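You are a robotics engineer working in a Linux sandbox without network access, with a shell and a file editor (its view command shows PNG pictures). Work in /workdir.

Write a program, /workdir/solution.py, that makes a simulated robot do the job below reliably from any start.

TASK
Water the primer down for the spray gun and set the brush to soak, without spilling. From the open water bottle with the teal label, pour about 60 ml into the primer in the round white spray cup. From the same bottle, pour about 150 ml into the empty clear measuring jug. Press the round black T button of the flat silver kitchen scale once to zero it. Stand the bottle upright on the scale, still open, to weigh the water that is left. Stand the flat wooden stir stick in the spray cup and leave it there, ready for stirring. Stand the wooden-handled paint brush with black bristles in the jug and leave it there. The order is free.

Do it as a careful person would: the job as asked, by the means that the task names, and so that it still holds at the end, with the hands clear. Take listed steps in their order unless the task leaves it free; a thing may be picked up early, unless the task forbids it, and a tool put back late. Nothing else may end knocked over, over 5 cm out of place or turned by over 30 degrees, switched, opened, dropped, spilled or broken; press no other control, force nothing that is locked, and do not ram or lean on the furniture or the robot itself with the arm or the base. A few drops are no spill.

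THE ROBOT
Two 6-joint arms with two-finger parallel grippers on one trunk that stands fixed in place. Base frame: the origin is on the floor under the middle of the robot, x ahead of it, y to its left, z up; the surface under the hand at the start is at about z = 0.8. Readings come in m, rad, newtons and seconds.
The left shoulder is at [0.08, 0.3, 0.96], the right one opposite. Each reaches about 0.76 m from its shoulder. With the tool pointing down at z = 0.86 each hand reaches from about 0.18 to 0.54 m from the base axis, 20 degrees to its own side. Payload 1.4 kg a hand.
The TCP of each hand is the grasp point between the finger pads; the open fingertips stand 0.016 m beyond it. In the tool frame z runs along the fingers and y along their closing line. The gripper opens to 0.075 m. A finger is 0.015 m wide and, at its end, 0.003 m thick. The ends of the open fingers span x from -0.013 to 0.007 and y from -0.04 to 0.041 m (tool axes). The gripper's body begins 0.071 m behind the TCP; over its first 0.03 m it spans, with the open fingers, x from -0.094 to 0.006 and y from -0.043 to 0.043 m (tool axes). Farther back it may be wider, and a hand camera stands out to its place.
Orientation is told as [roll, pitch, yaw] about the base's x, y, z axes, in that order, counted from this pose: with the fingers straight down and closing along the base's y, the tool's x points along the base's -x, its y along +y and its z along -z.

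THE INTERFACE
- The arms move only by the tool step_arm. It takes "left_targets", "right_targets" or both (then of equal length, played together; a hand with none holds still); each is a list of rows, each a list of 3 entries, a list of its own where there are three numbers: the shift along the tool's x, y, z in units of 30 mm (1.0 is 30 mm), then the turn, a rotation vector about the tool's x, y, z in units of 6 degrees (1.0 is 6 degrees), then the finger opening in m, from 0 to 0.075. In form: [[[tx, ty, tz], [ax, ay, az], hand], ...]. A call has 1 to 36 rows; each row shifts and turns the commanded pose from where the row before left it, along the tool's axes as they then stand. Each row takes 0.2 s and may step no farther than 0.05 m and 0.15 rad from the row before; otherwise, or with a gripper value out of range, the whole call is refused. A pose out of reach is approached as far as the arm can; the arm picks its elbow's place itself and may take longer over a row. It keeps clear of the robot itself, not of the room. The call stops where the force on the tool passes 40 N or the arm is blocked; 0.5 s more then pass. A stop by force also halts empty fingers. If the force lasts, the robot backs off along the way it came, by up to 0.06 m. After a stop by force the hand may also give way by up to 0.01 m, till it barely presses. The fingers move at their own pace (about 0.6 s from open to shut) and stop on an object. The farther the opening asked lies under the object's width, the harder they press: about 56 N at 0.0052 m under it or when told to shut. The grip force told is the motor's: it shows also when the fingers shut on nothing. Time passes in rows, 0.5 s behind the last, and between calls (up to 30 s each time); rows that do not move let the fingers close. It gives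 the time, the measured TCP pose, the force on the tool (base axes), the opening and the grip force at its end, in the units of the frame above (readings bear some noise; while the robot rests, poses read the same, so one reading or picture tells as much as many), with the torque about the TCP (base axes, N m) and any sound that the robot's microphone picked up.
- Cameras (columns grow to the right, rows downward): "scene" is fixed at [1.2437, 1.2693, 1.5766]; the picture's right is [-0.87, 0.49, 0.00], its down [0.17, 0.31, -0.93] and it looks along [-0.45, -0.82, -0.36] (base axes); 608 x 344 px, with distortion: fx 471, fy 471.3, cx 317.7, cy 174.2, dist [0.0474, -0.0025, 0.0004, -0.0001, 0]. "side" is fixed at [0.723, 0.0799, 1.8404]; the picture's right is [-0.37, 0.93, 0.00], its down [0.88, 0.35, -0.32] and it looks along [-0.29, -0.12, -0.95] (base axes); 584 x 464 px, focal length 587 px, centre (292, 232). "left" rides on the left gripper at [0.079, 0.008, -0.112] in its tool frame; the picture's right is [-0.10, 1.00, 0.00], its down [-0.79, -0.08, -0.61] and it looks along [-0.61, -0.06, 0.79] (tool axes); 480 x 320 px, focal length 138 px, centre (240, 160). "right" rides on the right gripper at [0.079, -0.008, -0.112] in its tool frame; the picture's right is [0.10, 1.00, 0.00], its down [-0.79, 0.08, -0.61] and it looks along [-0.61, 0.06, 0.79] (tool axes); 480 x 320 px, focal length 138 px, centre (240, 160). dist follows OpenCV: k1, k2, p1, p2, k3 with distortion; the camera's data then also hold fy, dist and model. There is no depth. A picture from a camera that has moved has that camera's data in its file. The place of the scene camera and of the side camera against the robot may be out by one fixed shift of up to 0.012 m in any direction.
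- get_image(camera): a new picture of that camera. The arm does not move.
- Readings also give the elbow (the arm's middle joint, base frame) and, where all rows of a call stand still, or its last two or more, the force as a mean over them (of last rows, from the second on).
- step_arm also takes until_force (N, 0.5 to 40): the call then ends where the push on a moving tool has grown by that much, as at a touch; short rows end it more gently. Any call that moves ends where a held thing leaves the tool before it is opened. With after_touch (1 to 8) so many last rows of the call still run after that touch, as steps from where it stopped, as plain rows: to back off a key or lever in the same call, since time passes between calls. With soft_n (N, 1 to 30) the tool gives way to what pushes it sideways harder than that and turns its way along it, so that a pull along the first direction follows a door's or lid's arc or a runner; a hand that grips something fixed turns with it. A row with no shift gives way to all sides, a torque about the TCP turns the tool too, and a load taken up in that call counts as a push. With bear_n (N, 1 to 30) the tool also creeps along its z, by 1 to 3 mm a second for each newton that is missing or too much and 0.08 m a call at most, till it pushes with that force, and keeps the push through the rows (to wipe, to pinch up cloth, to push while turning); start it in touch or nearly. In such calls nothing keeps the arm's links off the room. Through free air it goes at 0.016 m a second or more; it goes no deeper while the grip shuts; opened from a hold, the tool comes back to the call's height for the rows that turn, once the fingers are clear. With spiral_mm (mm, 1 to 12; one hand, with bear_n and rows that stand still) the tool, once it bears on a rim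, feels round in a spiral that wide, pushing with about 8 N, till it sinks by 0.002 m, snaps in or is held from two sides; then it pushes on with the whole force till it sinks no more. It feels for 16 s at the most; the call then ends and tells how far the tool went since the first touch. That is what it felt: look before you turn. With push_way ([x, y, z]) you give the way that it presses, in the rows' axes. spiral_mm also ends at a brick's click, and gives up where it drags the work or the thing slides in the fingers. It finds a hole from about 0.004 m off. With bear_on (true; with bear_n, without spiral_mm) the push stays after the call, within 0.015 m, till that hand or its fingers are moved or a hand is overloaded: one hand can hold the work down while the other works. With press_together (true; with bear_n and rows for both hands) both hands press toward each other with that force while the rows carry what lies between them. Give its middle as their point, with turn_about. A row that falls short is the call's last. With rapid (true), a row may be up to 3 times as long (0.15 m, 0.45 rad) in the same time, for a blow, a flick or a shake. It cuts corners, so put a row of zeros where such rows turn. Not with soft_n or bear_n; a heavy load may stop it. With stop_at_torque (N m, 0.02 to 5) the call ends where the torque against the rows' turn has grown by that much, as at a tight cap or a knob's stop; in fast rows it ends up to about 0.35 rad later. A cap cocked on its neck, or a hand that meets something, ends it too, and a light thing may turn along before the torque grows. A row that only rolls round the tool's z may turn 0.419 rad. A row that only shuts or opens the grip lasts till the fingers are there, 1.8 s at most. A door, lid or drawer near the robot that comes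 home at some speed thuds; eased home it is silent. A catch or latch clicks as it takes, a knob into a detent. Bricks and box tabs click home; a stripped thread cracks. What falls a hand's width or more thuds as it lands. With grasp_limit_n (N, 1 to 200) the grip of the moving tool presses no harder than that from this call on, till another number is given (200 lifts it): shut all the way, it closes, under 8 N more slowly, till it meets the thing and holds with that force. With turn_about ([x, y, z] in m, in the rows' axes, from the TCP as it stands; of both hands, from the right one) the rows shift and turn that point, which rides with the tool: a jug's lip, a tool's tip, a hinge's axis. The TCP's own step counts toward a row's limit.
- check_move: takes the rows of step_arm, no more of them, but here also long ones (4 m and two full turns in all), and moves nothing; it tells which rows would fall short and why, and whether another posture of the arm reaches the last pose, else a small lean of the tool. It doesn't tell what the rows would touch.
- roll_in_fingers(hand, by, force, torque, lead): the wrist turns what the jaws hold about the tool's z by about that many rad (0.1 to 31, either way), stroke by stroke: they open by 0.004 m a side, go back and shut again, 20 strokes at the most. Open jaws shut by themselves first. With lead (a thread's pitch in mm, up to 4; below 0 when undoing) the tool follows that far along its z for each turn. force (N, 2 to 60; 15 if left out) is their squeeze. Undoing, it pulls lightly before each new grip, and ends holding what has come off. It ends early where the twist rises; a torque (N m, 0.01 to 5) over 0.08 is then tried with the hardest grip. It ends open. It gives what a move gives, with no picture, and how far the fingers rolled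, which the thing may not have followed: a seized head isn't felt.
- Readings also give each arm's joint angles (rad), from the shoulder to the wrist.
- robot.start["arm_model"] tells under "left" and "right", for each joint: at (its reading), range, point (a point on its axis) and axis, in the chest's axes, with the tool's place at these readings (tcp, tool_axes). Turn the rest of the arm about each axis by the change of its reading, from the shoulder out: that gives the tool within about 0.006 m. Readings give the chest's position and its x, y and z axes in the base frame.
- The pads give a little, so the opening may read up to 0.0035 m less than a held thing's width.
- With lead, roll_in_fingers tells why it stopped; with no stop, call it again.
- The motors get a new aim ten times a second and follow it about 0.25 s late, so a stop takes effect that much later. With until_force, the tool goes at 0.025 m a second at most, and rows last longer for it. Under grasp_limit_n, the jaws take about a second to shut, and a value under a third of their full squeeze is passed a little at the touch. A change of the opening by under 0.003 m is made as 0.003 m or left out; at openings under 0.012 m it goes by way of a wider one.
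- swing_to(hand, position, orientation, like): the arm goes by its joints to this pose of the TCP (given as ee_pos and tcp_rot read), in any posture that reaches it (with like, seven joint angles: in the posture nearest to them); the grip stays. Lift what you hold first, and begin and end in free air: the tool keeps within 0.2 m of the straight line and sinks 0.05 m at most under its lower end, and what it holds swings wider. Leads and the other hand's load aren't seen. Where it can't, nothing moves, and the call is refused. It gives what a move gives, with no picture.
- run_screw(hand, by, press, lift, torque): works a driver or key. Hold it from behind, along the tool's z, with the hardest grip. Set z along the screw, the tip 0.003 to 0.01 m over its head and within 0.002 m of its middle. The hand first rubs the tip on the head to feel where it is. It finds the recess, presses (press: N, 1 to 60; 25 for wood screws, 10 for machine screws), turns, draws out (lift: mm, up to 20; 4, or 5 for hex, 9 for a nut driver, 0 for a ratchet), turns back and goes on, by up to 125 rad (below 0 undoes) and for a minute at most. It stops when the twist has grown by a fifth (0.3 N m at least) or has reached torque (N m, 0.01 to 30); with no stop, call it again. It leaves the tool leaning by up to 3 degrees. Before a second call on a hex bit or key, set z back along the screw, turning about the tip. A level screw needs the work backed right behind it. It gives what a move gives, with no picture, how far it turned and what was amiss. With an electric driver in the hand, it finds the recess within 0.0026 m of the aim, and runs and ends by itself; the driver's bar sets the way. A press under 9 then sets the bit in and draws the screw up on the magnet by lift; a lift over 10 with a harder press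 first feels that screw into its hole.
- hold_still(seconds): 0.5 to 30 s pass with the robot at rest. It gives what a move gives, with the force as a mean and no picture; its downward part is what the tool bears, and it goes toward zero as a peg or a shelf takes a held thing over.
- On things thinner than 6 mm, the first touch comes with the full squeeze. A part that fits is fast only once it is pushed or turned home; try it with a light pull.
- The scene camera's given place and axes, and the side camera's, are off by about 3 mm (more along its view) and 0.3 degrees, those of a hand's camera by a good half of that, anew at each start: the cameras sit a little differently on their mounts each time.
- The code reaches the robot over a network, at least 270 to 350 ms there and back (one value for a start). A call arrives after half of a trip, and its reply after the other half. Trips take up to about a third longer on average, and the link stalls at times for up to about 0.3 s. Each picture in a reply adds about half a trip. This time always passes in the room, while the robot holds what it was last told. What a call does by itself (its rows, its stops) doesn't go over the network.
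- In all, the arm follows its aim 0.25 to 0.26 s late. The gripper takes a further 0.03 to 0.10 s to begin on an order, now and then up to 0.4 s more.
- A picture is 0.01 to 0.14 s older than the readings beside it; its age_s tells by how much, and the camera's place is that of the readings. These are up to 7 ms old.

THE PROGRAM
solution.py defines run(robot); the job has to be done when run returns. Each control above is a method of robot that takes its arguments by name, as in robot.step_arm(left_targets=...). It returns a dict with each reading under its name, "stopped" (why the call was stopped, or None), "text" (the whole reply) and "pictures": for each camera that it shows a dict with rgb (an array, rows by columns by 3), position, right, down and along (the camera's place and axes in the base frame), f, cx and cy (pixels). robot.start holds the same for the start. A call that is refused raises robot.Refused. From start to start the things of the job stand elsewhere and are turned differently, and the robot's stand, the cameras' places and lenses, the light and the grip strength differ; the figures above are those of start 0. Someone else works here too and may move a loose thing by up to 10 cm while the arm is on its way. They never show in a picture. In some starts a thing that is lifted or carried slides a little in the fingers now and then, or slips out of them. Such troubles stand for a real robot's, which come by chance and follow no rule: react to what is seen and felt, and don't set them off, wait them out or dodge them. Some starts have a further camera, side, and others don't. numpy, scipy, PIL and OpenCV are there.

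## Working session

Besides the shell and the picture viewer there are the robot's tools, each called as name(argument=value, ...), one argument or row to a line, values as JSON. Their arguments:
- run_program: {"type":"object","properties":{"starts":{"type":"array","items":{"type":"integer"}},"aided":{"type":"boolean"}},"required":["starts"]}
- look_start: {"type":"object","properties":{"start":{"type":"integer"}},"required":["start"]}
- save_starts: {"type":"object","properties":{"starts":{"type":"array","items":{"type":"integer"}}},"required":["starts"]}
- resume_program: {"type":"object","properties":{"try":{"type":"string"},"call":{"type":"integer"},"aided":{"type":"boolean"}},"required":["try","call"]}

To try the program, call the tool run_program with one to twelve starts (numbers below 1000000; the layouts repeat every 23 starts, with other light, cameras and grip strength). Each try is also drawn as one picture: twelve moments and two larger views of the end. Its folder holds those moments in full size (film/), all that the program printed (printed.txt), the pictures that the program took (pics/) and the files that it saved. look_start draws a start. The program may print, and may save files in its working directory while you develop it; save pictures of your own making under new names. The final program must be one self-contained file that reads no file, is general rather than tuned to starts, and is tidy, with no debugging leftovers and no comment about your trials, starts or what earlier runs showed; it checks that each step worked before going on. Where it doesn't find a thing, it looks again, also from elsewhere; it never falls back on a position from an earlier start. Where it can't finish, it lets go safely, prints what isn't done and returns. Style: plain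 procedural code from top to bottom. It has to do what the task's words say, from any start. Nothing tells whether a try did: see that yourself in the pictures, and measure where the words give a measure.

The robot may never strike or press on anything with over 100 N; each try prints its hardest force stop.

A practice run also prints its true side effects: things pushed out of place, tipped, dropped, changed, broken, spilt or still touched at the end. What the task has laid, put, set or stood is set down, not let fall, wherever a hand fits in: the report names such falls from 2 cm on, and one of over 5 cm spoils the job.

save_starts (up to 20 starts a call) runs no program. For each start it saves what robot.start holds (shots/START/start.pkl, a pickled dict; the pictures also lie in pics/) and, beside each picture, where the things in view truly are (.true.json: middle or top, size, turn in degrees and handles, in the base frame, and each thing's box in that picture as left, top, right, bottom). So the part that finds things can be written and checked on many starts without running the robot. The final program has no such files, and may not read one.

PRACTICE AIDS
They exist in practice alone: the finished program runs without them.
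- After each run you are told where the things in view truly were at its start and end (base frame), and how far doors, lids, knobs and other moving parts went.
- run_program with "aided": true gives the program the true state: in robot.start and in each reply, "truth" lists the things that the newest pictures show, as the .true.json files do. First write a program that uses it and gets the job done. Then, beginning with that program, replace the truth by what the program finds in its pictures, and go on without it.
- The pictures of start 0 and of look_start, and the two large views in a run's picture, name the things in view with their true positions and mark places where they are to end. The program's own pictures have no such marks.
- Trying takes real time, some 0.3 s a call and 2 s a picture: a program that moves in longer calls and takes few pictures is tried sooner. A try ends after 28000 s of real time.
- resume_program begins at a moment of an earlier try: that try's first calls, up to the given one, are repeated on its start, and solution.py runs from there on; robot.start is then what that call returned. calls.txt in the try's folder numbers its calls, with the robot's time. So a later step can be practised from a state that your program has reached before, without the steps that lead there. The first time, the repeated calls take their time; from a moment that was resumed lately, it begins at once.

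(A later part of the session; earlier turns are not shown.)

```bash
cd /workdir && ls . src dev tools && wc -l src/* && cat src/a_head.py src/b_arm.py
```

```text
.:
__pycache__
all.py
dev
mk.sh
pics
runs
shots
solution.py
src
start0
tools
v

dev:
__pycache__
cam.py
ctl.py
exp_dip.py
kin.py
reg.py
tail.py

src:
a_head.py
b_arm.py
c_see.py
d_reg.py
e_find.py
f_plan.py
g_task.py

tools:
a1.py
a2.py
a3.py
a4.py
a5.py
a6.py
a7.py
a8.py
a9.py
b1.py
b2.py
b3.py
b4.py
b5.py
b6.py
b7.py
c1.py
c2.py
c3.py
c4.py
c5.py
dry.py
env.py
j1.py
j2.py
j3.py
j4.py
j5.py
j6.py
k1.py
k2.py
lp.py
mont.py
o1.py
p1.py
p2.py
prep.py
qerr.py
r1.py
r2.py
r3.py
r4.py
r5.py
r6.py
sub.py
summ.py
t1.py
t2.py
t3.py
t4.py
t5.py
t6.py
   77 src/a_head.py
  155 src/b_arm.py
  274 src/c_see.py
   95 src/d_reg.py
  105 src/e_find.py
  155 src/f_plan.py
  572 src/g_task.py
 1433 total
"""Water the primer down, fill the jug, weigh the bottle, stand the stick and the brush.

The things are found by fitting their known outlines to the pictures. The kitchen scale
measures the pours: the bottle is weighed before and after each one, and topped up from below.
Poses are 4 x 4 matrices in the base frame; a thing's own frame has its origin under its middle.
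"""
import cv2
import numpy as np
from scipy.ndimage import distance_transform_edt, gaussian_filter1d
from scipy.spatial.transform import Rotation

TABLE = 0.8
HANDS = ("left", "right")
DEG = np.pi / 180
UP = np.array([0, 0, 1.0])
S = {}  # what is known of the robot and the room during one run


class Trouble(Exception):
    """A step could not be done."""


# ---------------------------------------------------------------- poses

def stack(*parts):
    return np.stack(np.broadcast_arrays(*parts), -1).astype(float)


def shift(x=0.0, y=0.0, z=0.0):
    offset = stack(x, y, z)
    T = np.tile(np.eye(4), offset.shape[:-1] + (1, 1))
    T[..., :3, 3] = offset
    return T


def turn(x=0.0, y=0.0, z=0.0):
    vector = stack(x, y, z)
    T = np.tile(np.eye(4), vector.shape[:-1] + (1, 1))
    T[..., :3, :3] = Rotation.from_rotvec(vector.reshape(-1, 3)).as_matrix().reshape(vector.shape + (3,))
    return T


def twist(d):
    """The pose for three shifts and a rotation vector."""
    d = np.moveaxis(np.asarray(d, float), -1, 0)
    return shift(*d[:3]) @ turn(*d[3:])


def untwist(T):
    return np.r_[T[:3, 3], Rotation.from_matrix(T[:3, :3]).as_rotvec()]


inv = np.linalg.inv


def norm(v):
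    return np.linalg.norm(v, axis=-1)


def carry(T, points):
    """Points given in the frame T, in the frame that T is given in."""
    return np.asarray(points) @ np.swapaxes(T[..., :3, :3], -1, -2) + T[..., None, :3, 3]


def heading(T):
    return np.arctan2(T[1, 0], T[0, 0])


def aim(yaw, pitch):
    """The tool pointing towards yaw, pitch below the horizon, with its camera underneath."""
    return turn(z=yaw) @ turn(y=np.pi / 2 + np.asarray(pitch))


def between(A, B, parts):
    return A @ twist(np.multiply.outer(parts, untwist(inv(A) @ B)))




# ---------------------------------------------------------------- the arms

SHOULDER = {"left": (.06, .3, .96), "right": (.06, -.3, .96)}
OFFSET, UPPER, FORE, WRIST, CROOK = .02, .264, .2522, .0738, .2402
HUB = np.array([-.0427, 0, -.167])  # where the last two axes cross, in the tool's frame
LOW = np.array([-2.5, -1.536, .24, -1.536, -1.536, -2.059])
HIGH = np.array([2.5, 2.059, 3.054, 1.536, 1.536, 2.059])
STIFFNESS = np.array([80, 78, 85, 10, 10, 10])  # N m per rad
FRICTION = np.array([4, 13, 10, 12, 6, 5]) / 1000  # how far each joint trails its command
DOWN = np.diag([-1.0, 1, -1, 1])
WIDE, TIP = .075, .016


def links(hand, q):
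    """The frames of upper arm, forearm, wrist and tool at these joint angles."""
    pan, lift, elbow, bend, side, roll = np.moveaxis(q, -1, 0)
    upper = shift(*SHOULDER[hand]) @ turn(z=pan) @ shift(x=OFFSET) @ turn(y=lift)
    fore = upper @ shift(z=UPPER) @ turn(y=elbow - CROOK)
    wrist = fore @ shift(z=FORE) @ turn(y=bend + CROOK)
    return upper, fore, wrist, wrist @ shift(z=WRIST) @ turn(x=-side) @ turn(z=roll) @ shift(*-HUB)


def solve(hand, T):
    """The joint angles for a tool pose; beyond reach the elbow's falls below its range."""
    hub = T[..., :3, 3] + T[..., :3, :3] @ HUB - SHOULDER[hand]
    pan = np.arctan2(hub[..., 1], hub[..., 0])
    axes = turn(z=-pan) @ T
    slope = (np.arctan2(axes[..., 0, 2], axes[..., 2, 2]) + 1) % (2 * np.pi) - 1
    axes = turn(y=-slope) @ axes
    out = np.hypot(hub[..., 0], hub[..., 1]) - OFFSET - WRIST * np.sin(slope)
    up = hub[..., 2] - WRIST * np.cos(slope)
    cosine = (out ** 2 + up ** 2 - UPPER ** 2 - FORE ** 2) / (2 * UPPER * FORE)
    elbow = np.arccos(np.clip(cosine, -1, 1))
    lift = np.arctan2(out, up) - np.arctan2(FORE * np.sin(elbow), UPPER + FORE * np.cos(elbow))
    return stack(pan, lift, elbow + CROOK - np.maximum(cosine - 1, 0), slope - lift - elbow - CROOK,
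                 np.arctan2(axes[..., 1, 2], axes[..., 2, 2]), np.arctan2(-axes[..., 0, 1], axes[..., 0, 0]))


def reading(hand):
    T = shift(*S["last"][hand + "_ee_pos"])
    T[:3, :3] = Rotation.from_euler("xyz", S["last"][hand + "_tcp_rot"]).as_matrix()
    return T @ DOWN


def tool(hand, q=None):
    """Where the tool really is, now or at the motors' angles q, by what the cameras have shown."""
    q = solve(hand, reading(hand)) if q is None else q
    return shift(*S[hand]["offset"]) @ links(hand, q + S[hand]["skew"])[-1]


def target(hand):
    return tool(hand, S[hand]["q"])


def angles(hand, T):
    return solve(hand, shift(*-S[hand]["offset"]) @ T) - S[hand]["skew"]


def opening(hand):
    return S["last"][hand + "_opening"]


def beads(start, end, radius, count):
    """A row of spheres, each as x, y, z and radius."""
    return np.c_[np.linspace(start, end, count), np.full(count, radius)]


def placed(T, spheres):
    centres = carry(T, spheres[:, :3])
    return np.concatenate([centres, np.broadcast_to(spheres[:, 3:], centres.shape[:-1] + (1,))], -1)


def gripper(gap):
    """Spheres that fill the fingers, their rack, the motor and the camera."""
    parts = [beads((-.043, 0, -.1), (-.043, 0, -.17), .031, 3), beads((0, 0, -.12), (.07, 0, -.12), .013, 4),
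             beads((.084, -.008, -.12), (.084, .008, -.12), .018, 2)]
    for side in (-1, 0, 1):
        parts.append(beads((-.08, .03 * side, -.072), (-.008, .03 * side, -.072), .017, 4))
    for side in (-1, 1):
        corner = side * (gap / 2 + .023)
        parts.append(beads((-.085, corner, -.054), (.006, corner, -.054), .007, 4))
        for part, count in ((.04, 3), (.2, 3), (.4, 4), (.62, 4), (.88, 4)):
            radius = .003 + .011 * part
            y, z = side * (gap / 2 + radius), TIP - .071 * part
            parts.append(beads((-.012 - .088 * part + radius, y, z), (.008 - radius, y, z), radius, count))
    return np.vstack(parts)


def body(hand, T, gap):
    """Spheres that fill an arm whose tool is at T."""
    upper, fore, wrist, _ = links(hand, solve(hand, T))
    return np.concatenate([
        placed(upper, beads((0, 0, 0), (0, 0, UPPER), .04, 6)),
        placed(fore, beads((-.055, 0, .02), (0, 0, FORE), .044, 6)),
        placed(wrist, beads((0, 0, WRIST), (-.075, 0, WRIST), .042, 3)),
        placed(T, gripper(gap))], -2)


def lead(hand, q):
    """How far the command has to be ahead of the joints, for their friction and the load's sag."""
    arm = S[hand]
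    centre = arm["grip"] @ (0, 0, .07, 1)
    heights = links(hand, q + 1e-4 * np.eye(7)[:, :6])[-1][:, 2] @ centre
    return arm["way"] * FRICTION + (heights[:6] - heights[6]) / 1e-4 * arm["load"] / STIFFNESS


def adopt(hand):
    """Take the arm's command to be where it stands."""
    arm = S[hand]
    arm["q"] = solve(hand, reading(hand))
    arm["command"] = links(hand, arm["q"] + lead(hand, arm["q"]))[-1]


def follow(hand, path, gap=None, load=None, **options):
    """Play joint angles, one row each, while the load borne changes evenly to the one given."""
    arm, rows = S[hand], []
    if (path < LOW - .02).any() or (path > HIGH + .02).any():
        raise Trouble("the arm cannot reach there")
    arm["gap"] = arm["gap"] if gap is None else gap
    loads = np.linspace(arm["load"], arm["load"] if load is None else load, len(path) + 1)[1:]
    for q, arm["load"] in zip(path, loads):
        arm["way"] = np.clip(arm["way"] + np.clip((q - arm["q"]) / .003, -.7, .7), -1, 1)
        arm["q"] = q
        step = untwist(inv(arm["command"]) @ links(hand, np.clip(q + lead(hand, q), LOW + .003, HIGH - .003))[-1])
        count = int(max(norm(step[:3]) / .048, norm(step[3:]) / .145)) + 1
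        step /= count
        arm["command"] = arm["command"] @ np.linalg.matrix_power(twist(step), count)
        rows += count * [[(step[:3] / .03).tolist(), (step[3:] / (6 * DEG)).tolist(), float(arm["gap"])]]
    for first in range(0, len(rows), 36):
        S["last"] = S["robot"].step_arm(**{hand + "_targets": rows[first:first + 36]}, **options)
        if S["last"]["stopped"]:
            if "left the tool" in S["last"]["stopped"]:
                arm.update(holds=None, load=0.0)
            adopt(hand)
            raise Trouble("the arm was stopped: " + S["last"]["stopped"])


def paced(hand, path, speed):
    """Rows along a path of joint angles, easing in and out; speed is in metres per row."""
    steps = np.diff(links(hand, path)[-1], axis=0)
    run = np.r_[0, np.cumsum(np.maximum(norm(steps[:, :3, 3]), .3 * norm(steps[:, :3, :3]).max(1)) + 1e-9)]
    part = np.linspace(0, 1, int(1.5 * run[-1] / speed) + 4)[1:]
    return stack(*(np.interp(run[-1] * part ** 2 * (3 - 2 * part), run, joint) for joint in path.T))


def glide(hand, goal, speed=.015, **options):
    """Move the tool in a straight line."""
    line = between(target(hand), goal, np.linspace(0, 1, 20))
    follow(hand, paced(hand, angles(hand, line), speed), **options)


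def stay(hand, rows, **options):
    follow(hand, np.tile(S[hand]["q"], (rows, 1)), **options)
```

```bash
cd /workdir && cat src/f_plan.py
```

```text
# ---------------------------------------------------------------- keeping clear

def distance_table(profile):
    """The distance from a round thing, for each millimetre of radius and height."""
    radius, z = np.mgrid[:300, :400] / 1000
    inside = (z <= profile[-1, 0]) & (radius <= np.interp(z, *profile.T))
    return (distance_transform_edt(~inside) - distance_transform_edt(inside)) / 1000


TABLES = {name: distance_table(PROFILE[name]) for name in ROUND}
# A vessel with all the room that a flat thing may take while it leans in it.
FILLED = {"jug": distance_table(np.vstack([PROFILE["jug"], [[.17, .085], [.225, .06]]])),
          "cup": distance_table(np.vstack([PROFILE["cup"], [[.28, .1], [.31, .06]]]))}
COLLAR = distance_table(np.array([[.135, .098], [.137, .07], [.145, .07]]))  # where the jug's handle may be
HALF = {"scale": (.085, .11), "stick": (.1525, .014), "brush": (.11, .0255)}


def room(name, spheres, table=None):
    """How far the nearest of some spheres stays from a thing."""
    x, y, z = np.moveaxis(carry(inv(S["things"][name]), spheres[..., :3]), -1, 0)
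    if name in ROUND:
        if table is None:
            table = FILLED[name] if name in S["filled"].values() else TABLES[name]
        gaps = table[np.minimum(1000 * np.hypot(x, y), 299).astype(int), np.clip(1000 * z, 0, 399).astype(int)]
    else:
        middle = THICK[name] / 2
        gaps = norm(np.maximum(stack(abs(x) - HALF[name][0], abs(y) - HALF[name][1], abs(z - middle) - middle), 0))
    return (gaps - spheres[..., 3]).min(-1)


def filling(name):
    """Spheres that fill a thing that can be carried."""
    place, radius = PROFILE[name].T
    along = np.linspace(place[0] + .7 * radius[0], place[-1] - .7 * radius[-1], 12)
    size = np.interp(along, place, radius)
    return stack(0, 0, along, size) if name in ROUND else stack(along, 0, THICK[name] / 2, size)


FORBIDDEN = 100


def crowding(spare):
    """A cost that is zero above 1 and forbidding below 0."""
    return np.maximum(1 - spare, 0) ** 2 + FORBIDDEN * (spare < 0) * (1 - spare)


def nearness(spheres, skip):
    """The cost of spheres that come near the bench or the things on it, other than those in skip."""
    gaps = [room(name, spheres) for name in S["things"] if name not in skip]
    if "bench" not in skip:
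        gaps.append((spheres[..., 2] - spheres[..., 3]).min(-1) - TABLE)
    cost = 4 * crowding((np.array(gaps) - .002) / .03).sum(0)
    if "jug" in S["things"] and "jug" not in skip:
        cost = cost + 2 * np.maximum(1 - room("jug", spheres, COLLAR) / .02, 0) ** 2
    return cost


def risk(hand, T, gap, skip=(), load=None):
    """The cost of tool poses: joints near their limits, the arm or its load (spheres) near things."""
    spheres = body(hand, T, gap)
    if load is not None:
        spheres = np.concatenate([spheres, placed(T, load)], -2)
    q = np.stack([angles(hand, T), solve(hand, shift(*-S["origin"]) @ T)])  # as the motors and as the links lie
    spare = np.minimum(q - LOW, HIGH - q) / (.2, .2, .6, .2, .2, .2)
    spare[..., 2] *= abs(spare[..., 2])  # the reach to spare goes with the square of the elbow's bend
    spare = np.minimum(spare[0] - (.03, .03, .22, .03, .03, .03), spare[1] - .15)
    return 3 * crowding(spare).sum(-1) + nearness(spheres, skip)


def cheapest(cost, *ranges, count=250):
    """The values within their ranges that cost least, by a narrowing random search, and that cost."""
    rng, (low, high) = np.random.default_rng(0), np.transpose(ranges)
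    tries = np.vstack([(low + high) / 2, rng.uniform(low, high, (2 * count, len(low)))])
    for width in (.15, .1, .06, .035, .02, 0):
        costs = cost(*tries.T)
        elite = tries[np.argsort(costs)[:8]]
        tries = elite[np.arange(count) % 8] + rng.normal(size=(count, len(low))) * width * (high - low)
        tries = np.vstack([elite[:1], np.clip(tries, low, high)])
    return elite[0], costs.min()


def plan(what, cost, *ranges, **options):
    values, least = cheapest(cost, *ranges, **options)
    if least >= FORBIDDEN:
        raise Trouble("no room to " + what)
    return values


def load_of(hand):
    """The spheres of what a hand holds, in the tool's frame."""
    return placed(S[hand]["grip"], filling(S[hand]["holds"])) if S[hand]["holds"] else None


def tilt_of(T):
    return np.arccos(np.clip(T[..., 2, 2], -1, 1))


def travel(hand, goal, gap=None):
    """Go through free air to a pose, bending the way round what stands in it."""
    arm = S[hand]
    start, end, part = arm["q"], angles(hand, goal), np.linspace(0, 1, 21)[:, None]
    waves = np.sin(np.pi * part * (1, 2, 3)) / (1, 2, 4)

    def ways(*bends):
        return start + part * (end - start) + waves @ stack(*bends).reshape(-1, 3, 6)

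    def cost(*bends):
        T = tool(hand, ways(*bends))
        total = risk(hand, T[:, 1:-1], arm["gap"], (arm["holds"],), load_of(hand)).sum(1)
        if arm["holds"] == "bottle":
            tilt = tilt_of(T @ arm["grip"])
            below = placed(T[:, 1:-1] @ arm["grip"], np.array([[0, 0, 0, .026]]))  # room for it to slide
            total += np.minimum(nearness(below, ("bottle",)), 4).sum(1)
            total += crowding((np.maximum(tilt[:, 0], tilt[:, -1]) - tilt.max(1)) / .1 + 1)
        return total + (stack(*bends) ** 2).sum(-1)

    bends = np.zeros(18)
    if cost(*bends[:, None])[0] > .3:
        bends = plan("move the arm", cost, *18 * [(-.6, .6)], count=120)
    follow(hand, paced(hand, ways(*bends)[0], .025 if arm["holds"] else .04), gap)


def park(hand):
    """Take a hand out of the cameras' way."""
    arm, side = S[hand], 1 if hand == "left" else -1
    if arm["holds"]:
        pose = shift(.45, side * .45, 1.1) @ aim(side * .4, .2)
    else:
        pose = shift(.29, side * .45, 1.05) @ aim(side * .6, 1.0)
    if norm(untwist(inv(pose) @ tool(hand))) < .1:
        return
    travel(hand, pose)
    command = arm["command"]
    S["last"] = S["robot"].swing_to(
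        hand=hand, position=command[:3, 3].tolist(), like=list(S["last"][hand + "_joint angles"]),
        orientation=Rotation.from_matrix((command @ DOWN)[:3, :3]).as_euler("xyz").tolist())


def back_off(hand):
    """Draw a hand clear of what it was working at: an empty one backwards, a laden one upwards."""
    arm, start = S[hand], target(hand)

    def pose(back, up):
        return shift(z=up) @ start @ shift(z=-back)

    def cost(back, up):
        part = np.linspace(.25, 1, 4)[:, None]
        T = pose(part * back, part * up)
        return risk(hand, T, arm["gap"], (arm["holds"],), load_of(hand)).sum(0) + 10 * (back + up)

    way, _ = cheapest(cost, (0, 0 if arm["holds"] else .1), (0, .2))
    if way.sum() > .005:
        glide(hand, pose(*way))
```

```bash
cd /workdir && cat src/g_task.py
```

```text
# ---------------------------------------------------------------- looking before acting

CLOSE = {"bottle": .25, "scale": .4, "stick": .4, "brush": .35}  # least match in a hand's picture
HELD = {"bottle": .3, "stick": .5, "brush": .4}  # and of a held thing in the fixed cameras' pictures
LOOKOUTS = (("left", .5, .15), ("right", .45, -.15), ("left", .42, .33), ("right", .4, -.35), ("left", .65, .15))


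def need(*names):
    """Make sure that these things are known; those that are not are looked for from above."""
    for hand, x, y in LOOKOUTS:
        if all(name in S["things"] for name in names):
            return
        if not S[hand]["holds"]:
            travel(hand, shift(x, y, 1.1) @ aim(0, 1.45 - 2 * (x - .4)))
            view = look(hand)
            calibrate(hand, view, reading(hand))
            survey([view])
            park(hand)
    for name in names:
        if name not in S["things"]:
            raise Trouble(f"the {name} is nowhere to be seen")


def arrive(hand, pose, gap=None, at=None):
    """Go to a pose in free air, and make sure that nothing was moved meanwhile, least of all the thing at."""
    travel(hand, pose, gap)
    views = fixed_views()
    moved = survey(views)
    if at and S["match"][at] < .7 * SURE[at]:
        moved.append(at)
    if moved:
        raise Trouble(f"the {moved[0]} is not where it was")
    return views


def sight(hand, name):
    """See how a thing stands to the hand that is about to touch it, with that hand's camera."""
    view, known = look(hand), S["things"][name]
    if name == "bottle":  # glare changes its seeming width, so its distance is hardly left free
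        middle = shift(*known[:3, 3] + .1 * UP) @ turn(z=heading(tool(hand) @ turn(y=-np.pi / 2)))
        pose, match, _ = fit([view], name, known, (.0015, .004, .004, .008, .008, 0), middle)
    else:
        calibrate(hand, view, reading(hand))
        pose, match, _ = fit([view], name, known, on_bench(name, .004))
    if match < CLOSE[name]:
        raise Trouble(f"the {name} is not where it was")
    if name == "bottle":
        S[hand]["offset"] -= ((pose - known) @ (0, 0, .1, 1))[:3]
    else:
        S["things"][name] = pose


def check_hold(hand, views=None):
    """Make sure that the hand still has its thing, and see how it may have slid or swung in the fingers.

    The fixed cameras' views show where the thing is in the room; without them the hand's camera is used.
    """
    arm = S[hand]
    name, T = arm["holds"], tool(hand)
    if opening(hand) < .012:
        raise Trouble(f"the {name} has slipped out")
    spread, least = np.array([.007, .004, .005, .02, .04, .02]), HELD[name]
    if views is None:
        views, spread, least = [look(hand)], np.array([.006, .001, .002, .04, .04, .03]), 1.4 * least
    if name == "bottle":
        spread[[3, 5]] = 0
    views, known = [{**view, "loads": []} for view in views], T @ arm["grip"]
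    x, _, z = arm["grip"][:3, 2 if name == "bottle" else 0]
    pivot = T @ shift(z=TIP / 2) @ turn(y=-np.arctan(z / x))  # its x runs along the thing
    pose, match, _ = fit(views, name, known, spread, pivot)
    if name == "bottle" and norm(untwist(inv(known) @ pose)[3:]) < .045:
        pose, match, _ = fit(views, name, known, spread * (1, 1, 1, 0, 0, 0), pivot)
    for slide in (-.012, .012, -.036, .036):
        slid = pivot @ shift(x=slide) @ inv(pivot) @ known
        rough = fit(views, name, slid, (.012, *spread[1:3], 0, .12, 0), pivot)[0]
        other, better, _ = fit(views, name, rough, spread, pivot)
        if better > match + .06:
            pose, match = other, better
    if match > least:
        arm["grip"] = inv(T) @ pose


def shut(hand, name, force, widths):
    """Close the fingers on a thing and make sure that they have it."""
    gap = S[hand]["gap"]
    stay(hand, 1, gap=0, grasp_limit_n=force)
    stay(hand, 3)
    if not widths[0] < opening(hand) < widths[1]:
        stay(hand, 1, gap=gap)
        raise Trouble(f"the fingers missed the {name}")
    meant = inv(target(hand)) @ S["things"][name]
    miss = untwist(inv(tool(hand)) @ target(hand)) * (1, 0, 1, 0, 1, 0)  # the pads set the rest right
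    S[hand].update(holds=name, grip=twist(miss) @ meant)


def let_go(hand, gap):
    stay(hand, 5, load=0.0)
    stay(hand, 1, gap=gap)
    S[hand]["holds"] = None


# ---------------------------------------------------------------- the scale

def zero_scale():
    """Press the T button till it clicks."""
    hand = "left"

    def touch(yaw, pitch):
        button = carry(S["things"]["scale"], [BUTTON])[0]
        return shift(*button) @ aim(yaw, pitch) @ shift(x=-.004, z=-TIP)

    def cost(yaw, pitch):
        T = touch(yaw, pitch)
        return risk(hand, T, 0, ("scale", "bench")) + risk(hand, shift(z=.07) @ T, 0) + .1 * yaw ** 2

    if S["clicked"]:
        return
    need("scale")
    way = plan("press the button", cost, (-1.5, 1.5), (1.3, 1.42))
    arrive(hand, shift(z=.07) @ touch(*way), 0)
    for height in (.025, .008):
        sight(hand, "scale")
        glide(hand, shift(z=height) @ touch(*way))
    for depth in (.007, .012, .018):
        glide(hand, shift(z=-depth) @ touch(*way), .004)
        S["clicked"] = "click" in S["last"]["text"]
        if S["clicked"]:
            break
    glide(hand, shift(z=.06) @ touch(*way))
    if not S["clicked"]:
        raise Trouble("the button did not click")


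def read_scale():
    """The grams that the scale shows, read from close above, if need be from either side."""
    hand = "left"

    def pose(yaw, pitch, distance):
        display = shift(*carry(S["things"]["scale"], [DISPLAY])[0])
        return display @ aim(yaw, pitch) @ turn(y=-.1) @ shift(z=-distance) @ turn(y=.1) @ shift(-.079, 0, .112)

    def cost(yaw, pitch, distance):
        return risk(hand, pose(yaw, pitch, distance), WIDE) + 40 * distance - pitch + .1 * yaw ** 2

    for yaws in ((-1.7, 0), (0, 1.7)):
        way, least = cheapest(cost, yaws, (.9, 1.57), (.14, .25))
        if least < FORBIDDEN:
            travel(hand, pose(*way), WIDE)
            for _ in range(2):
                view = look(hand)
                spread = (.006, .006, .004, .025, .025, .04)
                grams = read_display(view, fit([view], "scale", S["things"]["scale"], spread, tool(hand))[0])
                if grams is not None and EMPTY < grams < S.get("grams", 600) + 4:
                    return grams
    raise Trouble("the scale cannot be read")


# ---------------------------------------------------------------- the bottle

WANTED = {"jug": 150, "cup": 60}  # ml
NEAR_ENOUGH = {"jug": 8, "cup": 5}
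LIP, MOUTH = .011, .199  # the radius and height of the bottle's opening
EMPTY = 20  # the bare bottle's grams
LINGER = 18  # the ml that stand above the lip without running over it
DRAIN = 3.5  # the seconds in which the rest of what stands above the lip falls to 1 / e


def on_scale():
    bottle = S["things"]["bottle"]
    return not holder("bottle") and over_scale(bottle, PAN[:2], .04) and bottle[2, 3] > TABLE + PAN[2] / 2


def take_bottle():
    """Take the bottle by its middle; where it is hard to reach, with the fingertips."""
    hand = "left"

    def grasp(yaw, pitch, height, short):
        x, y, z = S["things"]["bottle"][:3, 3]
        return shift(x, y, z + height) @ aim(yaw, pitch) @ shift(z=.004 - short)

    def drawn(T, up, back):
        return shift(z=up) @ T @ shift(z=-back)

    def cost(*way):
        T = grasp(*way)
        near = sum(risk(hand, pose, WIDE, ("bottle",)) for pose in (T, drawn(T, .06, .015), drawn(T, 0, .06)))
        return near + risk(hand, drawn(T, .03, .11), WIDE) + ((way[2] - .085) / .03) ** 2 + (way[3] / .005) ** 2

    ranges = ((.22, .22), (.09, .09), (0, 0)) if on_scale() else ((0, .35), (.085, .125), (0, .025))
    way = plan("take the bottle", cost, (-1.4, 1.2), *ranges)
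    arrive(hand, drawn(grasp(*way), .03, .11), WIDE)
    sight(hand, "bottle")
    glide(hand, drawn(grasp(*way), 0, .06))
    sight(hand, "bottle")
    way = plan("take the bottle", cost, *zip(way[:3], way[:3]), ranges[2])
    glide(hand, grasp(*way))
    S["things"]["bottle"] = shift(*S["things"]["bottle"][:3, 3]) @ turn(z=way[0])
    shut(hand, "bottle", 12, (.048, .066))
    stay(hand, 5, load=.0098 * S.get("grams", 360))
    glide(hand, drawn(target(hand), .06, .015))
    check_hold(hand, fixed_views())


def stand_bottle(foot, at=None):
    """Stand the held bottle at the place that foot() gives, and draw the hand back."""
    hand, arm = "left", S["left"]

    def stand(yaw):
        return shift(*foot()) @ turn(z=yaw) @ inv(arm["grip"])

    def cost(yaw):
        T, skip = stand(yaw), ("bottle",)
        return (risk(hand, T, WIDE, skip) + risk(hand, T @ shift(z=-.08), WIDE, skip)
                + risk(hand, shift(z=.045) @ T, WIDE, skip, load_of(hand)))

    yaw, = plan("stand the bottle", cost, (-1.4, 1.2))
    check_hold(hand, arrive(hand, shift(z=.045) @ stand(yaw), at=at))
    glide(hand, shift(z=-.004) @ stand(yaw), .008)
    let_go(hand, WIDE)
    S["things"]["bottle"] = shift(*foot())
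    glide(hand, target(hand) @ shift(z=-.08))


def capacity(tilt):
    """The millilitres that stay in the bottle at a tilt."""
    z = np.arange(.0015, MOUTH, .001)
    radius = np.interp(z, *PROFILE["bottle"].T) - .0008
    level = np.clip((LIP - (MOUTH - z) / np.tan(tilt)) / radius, -1, 1)
    return (radius ** 2 * (np.arccos(level) - level * np.sqrt(1 - level ** 2))).sum() * 1000


def tilt_for(grams):
    """The tilt at which the bottle begins to run when it has this weight."""
    tilts = np.arange(100, 20, -.5) * DEG
    return np.interp(grams - EMPTY - LINGER, [capacity(tilt) for tilt in tilts], tilts) + S["bias"]


def held_too_high():
    return inv(S["left"]["grip"])[2, 3] > .11


def pour(vessel):
    """Tip the held bottle over a vessel for as long as a dose takes that falls safely short of too much.

    Nothing is poured from a bottle that has slid far in the fingers.
    """
    hand, arm = "left", S["left"]
    if held_too_high():
        return
    missing = WANTED[vessel] - S["poured"][vessel]
    dose = min(missing, .7 * missing + 5)
    head = max(70, dose + 20)  # the ml that are brought above the lip
    rows = max(round((-DRAIN * np.log(1 - dose / head) - .5) / .2), 0)
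    brink, peak = tilt_for(S["grams"]) - 3 * DEG, tilt_for(S["grams"] - head)
    first = brink - 12 * DEG

    def tipped(tilt, toward, spin, height, rise):
        lip = shift(z=PROFILE[vessel][-1, 0] + height + rise * (peak - tilt)) @ turn(z=toward) @ shift(x=-.01)
        bottle = lip @ turn(y=tilt) @ shift(x=-LIP, z=-MOUTH) @ turn(z=np.pi / 2 + spin)
        return shift(*S["things"][vessel][:3, 3]) @ bottle @ inv(arm["grip"])

    def cost(toward, spin, height, rise):
        T = tipped(np.linspace(first, peak, 4)[:, None], toward, spin, height, rise)
        return risk(hand, T, .056, ("bottle",), load_of(hand)).mean(0) + 60 * height + 10 * rise + 8 * spin ** 2

    way = plan("pour", cost, (-2.9, -.8), (-.7, .1), (.03, .1), (0, .15))
    check_hold(hand, arrive(hand, tipped(first, *way), at=vessel))
    if held_too_high():
        return
    S["pouring"] = (vessel, None)
    try:
        glide(hand, tipped(brink, *way), .008)
        top = peak + np.clip(brink - tilt_of(tool(hand) @ arm["grip"]), -2 * DEG, 2 * DEG)
        tilts = np.r_[np.linspace(brink, top, 4)[1:], rows * [top], np.linspace(top, first, 8)[1:]]
        follow(hand, angles(hand, tipped(tilts, *way)), load=.0098 * (S["grams"] - dose))
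    except Trouble:
        glide(hand, tipped(first, *way))
        raise
    S["pouring"] = (vessel, dose)


def weigh():
    """Stand the bottle on the scale, and book what it has lost since it last stood there."""
    if not on_scale():
        if not holder("bottle"):
            take_bottle()
        stand_bottle(lambda: carry(S["things"]["scale"], [PAN])[0], "scale")
    grams = read_scale()
    if S["pouring"]:
        vessel, dose = S["pouring"]
        S["poured"][vessel] += S["grams"] - grams
        if dose:
            S["bias"] += tilt_for(S["grams"] - dose) - tilt_for(grams)
    S["grams"], S["pouring"] = grams, None


def share_water():
    """Pour and weigh by turns till both vessels have their share; the bottle stays on the scale."""
    need("scale", "bottle", "cup", "jug")
    if "grams" not in S or S["pouring"]:
        weigh()
    for vessel in WANTED:
        for _ in range(8):
            if S["poured"][vessel] >= WANTED[vessel] - NEAR_ENOUGH[vessel]:
                break
            if not holder("bottle"):
                take_bottle()
            pour(vessel)
            weigh()
        else:
            raise Trouble(f"the {vessel} does not fill")
    if not on_scale():
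        weigh()
    park("left")


# ---------------------------------------------------------------- the stick and the brush

PLACES = {"stick": (-.12, 0), "brush": (-.085, -.065)}  # where along its length each may be held to stand it
ANYWHERE = {"stick": (-.12, .12), "brush": (.033, .033)}  # and to lay it elsewhere
SLANT = {"stick": .08, "brush": .35}  # how far the fingers may lean along it
LEANS = {"stick": (.07, .14), "brush": (.17, .28)}
LEDGE = {"stick": .023, "brush": .042}  # how far from its vessel's axis each all but rests on the rim


def pinch(place, slant, about=0):
    """The tool in the frame of a flat thing, with its camera towards the working end unless turned about."""
    return shift(x=place) @ turn(z=about) @ turn(x=np.pi) @ turn(y=slant) @ shift(z=-TIP)


def gap_for(name, hold):
    near = np.mean(hold[..., 0, 3]) + np.array([-.012, 0, .012])
    return 2 * np.interp(near, *PROFILE[name].T).max() + .016


def standing(name, vessel, yaw, lean, height=0.0):
    """A flat thing that leans towards yaw in a vessel, or is that height above it on its way in.

    Its working end goes through the middle of the mouth, and in the end it leans by the rim.
    """
    depth = PROFILE[vessel][-1, 0]
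    forward = np.clip(1 - height / (depth - .025), 0, 1) * (LEDGE[name] - depth * np.tan(lean))
    floor = shift(*S["things"][vessel][:3, 3] + (height + .004) * UP) @ turn(z=yaw) @ shift(x=forward)
    return floor @ aim(0, lean) @ turn(x=np.pi) @ shift(x=-HALF[name][0], z=-THICK[name] / 2)


def pick_cost(hand, name, lying, hold):
    T, gap = lying @ hold, gap_for(name, hold)
    return risk(hand, T, gap, (name, "bench")) + risk(hand, T @ shift(z=-.06), gap, (name,))


def stand_cost(hand, name, vessel, hold, yaw, lean):
    T, over = (standing(name, vessel, yaw, lean, height) @ hold for height in (0, PROFILE[vessel][-1, 0] + .03))
    return sum(risk(hand, pose, WIDE, (name,)) for pose in (T, over, shift(z=.03) @ T @ shift(z=-.06)))


def pick(hand, name, hold):
    """Take a flat thing off the bench by its edges."""
    def above(height):
        return S["things"][name] @ hold @ shift(z=-height)

    def cost(x, y):
        T = shift(x, y, np.linspace(0, .05, 3)[:, None]) @ above(0)
        return risk(hand, T, gap, (name, "bench"), load_of(hand)).mean(0) + 2000 * (x ** 2 + y ** 2)

    gap = gap_for(name, hold)
    arrive(hand, above(.06), gap)
    sight(hand, name)
    glide(hand, above(.025))
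    sight(hand, name)
    for depth in (.007, .012, .017):  # till the bench bears the fingertips
        glide(hand, above(-depth), .01)
        if (tool(hand) - target(hand))[2, 3] > .004:
            S[hand]["offset"][2] -= (tool(hand) - above(.001))[2, 3]
            break
    shut(hand, name, 40, (gap - .028, gap - .008))
    # It is first drawn out from under whatever may overhang it.
    S["things"][name] = shift(*cheapest(cost, (-.04, .04), (-.04, .04))[0]) @ S["things"][name]
    glide(hand, above(-.002), .008)
    glide(hand, shift(z=.05) @ above(0), .01)
    check_hold(hand)


def lay(hand, lying):
    """Lay the held flat thing on the bench at this pose."""
    name, gap = S[hand]["holds"], min(opening(hand) + .018, WIDE)
    down = lying @ inv(S[hand]["grip"])
    travel(hand, down @ shift(z=-.045))
    glide(hand, shift(z=-.003) @ down, .01)
    let_go(hand, gap)
    S["things"][name] = lying
    glide(hand, target(hand) @ shift(z=-.06))


def best_hold(name, vessel):
    """The cost, hand and hold of the best way to take a flat thing and stand it in the vessel."""
    options = []
    for hand in HANDS:
        def cost(place, slant, yaw, lean):
            hold = pinch(place, slant)
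            return (pick_cost(hand, name, S["things"][name], hold) + stand_cost(hand, name, vessel, hold, yaw, lean)
                    + slant ** 2 + 30 * place ** 2)
        way, least = cheapest(cost, PLACES[name], (-.08, SLANT[name]), (-1.5, 1.5), LEANS[name])
        options.append((least, hand, pinch(*way[:2])))
    return min(options)


def best_move(name):
    """The cost, hand, hold and new pose of the best way to lay a flat thing where it is easier to take."""
    lying, middle, options = S["things"][name], np.mean(ANYWHERE[name]), []

    def laid(yaw, forward, aside):  # never nearer to the bench's front edge
        return shift(forward, aside) @ lying @ shift(x=middle) @ turn(z=yaw) @ shift(x=-middle)

    for hand in HANDS:
        for about in (0, np.pi):
            def cost(place, slant, next_slant, *move):
                hold, new, later = pinch(place, slant, about), laid(*move), pinch(np.mean(PLACES[name]), next_slant)
                return (pick_cost(hand, name, lying, hold) + pick_cost(hand, name, new, hold)
                        + np.min([pick_cost(taker, name, new, later) for taker in HANDS], 0)
                        + nearness(placed(new, filling(name)), (name, "bench")) + slant ** 2 + next_slant ** 2
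                        + 50 * (place - middle) ** 2 + move[0] ** 2 + 50 * (move[1] ** 2 + move[2] ** 2))
            slants = SLANT[name] * np.array([(-1, 1), (.6, 1)])
            way, least = cheapest(cost, ANYWHERE[name], *slants, (-1.5, 1.5), (0, .06), (-.2, .2))
            options.append((least, hand, about, pinch(*way[:2], about), laid(*way[3:])))
    return min(options)


def take_flat(name, vessel):
    """Pick a flat thing up so that it can be stood in the vessel; if need be it is laid better first."""
    least, hand, hold = best_hold(name, vessel)
    if least > 4:
        cost, mover, _, first_hold, lying = best_move(name)
        if cost + 2 < min(least, FORBIDDEN):
            pick(mover, name, first_hold)
            lay(mover, lying)
            least, hand, hold = best_hold(name, vessel)
            if hand != mover:
                park(mover)
    if least >= FORBIDDEN:
        raise Trouble(f"no room to take the {name}")
    pick(hand, name, hold)


def stand_in(name, vessel):
    """Stand a flat thing in a vessel, working end down."""
    if name in S["filled"]:
        return
    need(name, vessel)
    if not holder(name):
        take_flat(name, vessel)
    hand = holder(name)
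    arm, depth = S[hand], PROFILE[vessel][-1, 0]
    way = plan(f"stand the {name}", lambda yaw, lean: stand_cost(hand, name, vessel, inv(arm["grip"]), yaw, lean),
               (-1.5, 1.5), LEANS[name])

    def inside(height):
        return standing(name, vessel, *way, height) @ inv(arm["grip"])

    views = arrive(hand, inside(depth + .035), at=vessel)
    check_hold(hand)
    check_hold(hand, views)
    glide(hand, inside(depth + .012))
    check_hold(hand, fixed_views())
    glide(hand, inside(depth + .012))
    glide(hand, inside(depth - .025), .006)
    if tool(hand)[2, 3] > target(hand)[2, 3] + .012:
        raise Trouble(f"the {name} has caught on the rim")
    glide(hand, inside(-.006), .01)
    let_go(hand, WIDE)
    del S["things"][name]
    S["filled"][name] = vessel
    glide(hand, shift(z=.03) @ target(hand) @ shift(z=-.06))
    park(hand)
    lying, match = seek(fixed_views(), name, S["things"][vessel], .22)
    if match > SURE[name]:
        S["things"][name] = lying
        del S["filled"][name]
        raise Trouble(f"the {name} lies on the bench")


# ---------------------------------------------------------------- the job

def begin(robot):
    """Take the hands out of the way, set the cameras right and find the things."""
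    cameras = [camera for camera in ("side", "scene") if camera in robot.start["pictures"]]
    S.clear()
    S.update(robot=robot, last=robot.start, fixed=dict.fromkeys(cameras, np.eye(4)), things={}, match={}, filled={},
             origin=np.zeros(3), clicked=False, poured=dict.fromkeys(WANTED, 0), pouring=None, bias=0.0)
    for hand in HANDS:
        S[hand] = dict(offset=np.zeros(3), skew=np.zeros(6), sure=False, way=np.zeros(6), gap=WIDE,
                       holds=None, grip=np.eye(4), load=0.0)
        adopt(hand)
    first = {hand: (view_of(hand, robot.start["pictures"][hand]), reading(hand)) for hand in HANDS}
    for hand in HANDS:
        glide(hand, shift(z=.1) @ target(hand), .03)
        park(hand)
    views = fixed_views()
    S["bench"] = flatten(views[0], views[0]["T"])
    for camera, view in zip(cameras[1:], views[1:]):
        correction, match = register(view, view["T"][:3, 3], .008, .006)
        if match > .17:
            S["fixed"][camera], view["T"] = correction, correction @ view["T"]
    for hand, (view, read) in first.items():
        calibrate(hand, view, read)
        S["origin"] += (tool(hand, solve(hand, read)) - read)[:3, 3] / 2
    survey(views)


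def recover():
    """After a mishap, draw both hands clear and look at everything afresh."""
    for hand in HANDS:
        if S[hand]["holds"] and opening(hand) < .012:
            S[hand].update(holds=None, load=0.0)
        back_off(hand)
        park(hand)
    S["match"], views = dict.fromkeys(SURE, 1.0), fixed_views()
    survey(views)
    lost = [name for name in S["things"] if not holder(name) and S["match"][name] < .7 * SURE[name]]
    for name in lost:
        del S["things"][name]
    if lost:
        survey(views)


def put_back():
    """Set what the hands still hold down where it was taken from."""
    for hand in HANDS:
        name = S[hand]["holds"]
        if name == "bottle":
            stand_bottle(lambda: S["things"]["bottle"][:3, 3])
        elif name:
            lay(hand, S["things"][name])
        if name:
            park(hand)


def attempt(step, times):
    """Do a step, starting afresh after each mishap; gives whether it was done."""
    for count in range(times):
        try:
            if count:
                recover()
            step()
            return True
        except (Trouble, S["robot"].Refused) as trouble:
            print("Mishap:", trouble)
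    return False


def look_over():
    """See that the bottle is still on the scale, and stand it there again if it is not."""
    survey(fixed_views())
    need("scale", "bottle")
    if not on_scale():
        weigh()
        park("left")


def run(robot):
    begin(robot)
    steps = {"zeroing the scale": zero_scale, "pouring and weighing the water": share_water,
             "standing the stick in the cup": lambda: stand_in("stick", "cup"),
             "standing the brush in the jug": lambda: stand_in("brush", "jug"),
             "leaving the bottle on the scale": look_over}
    for what, step in steps.items():
        if not attempt(step, 8):
            print("Not done:", what)
            attempt(put_back, 3)
    print(f"By the scale, the jug got {S['poured']['jug']} ml and the cup {S['poured']['cup']} ml.")
```

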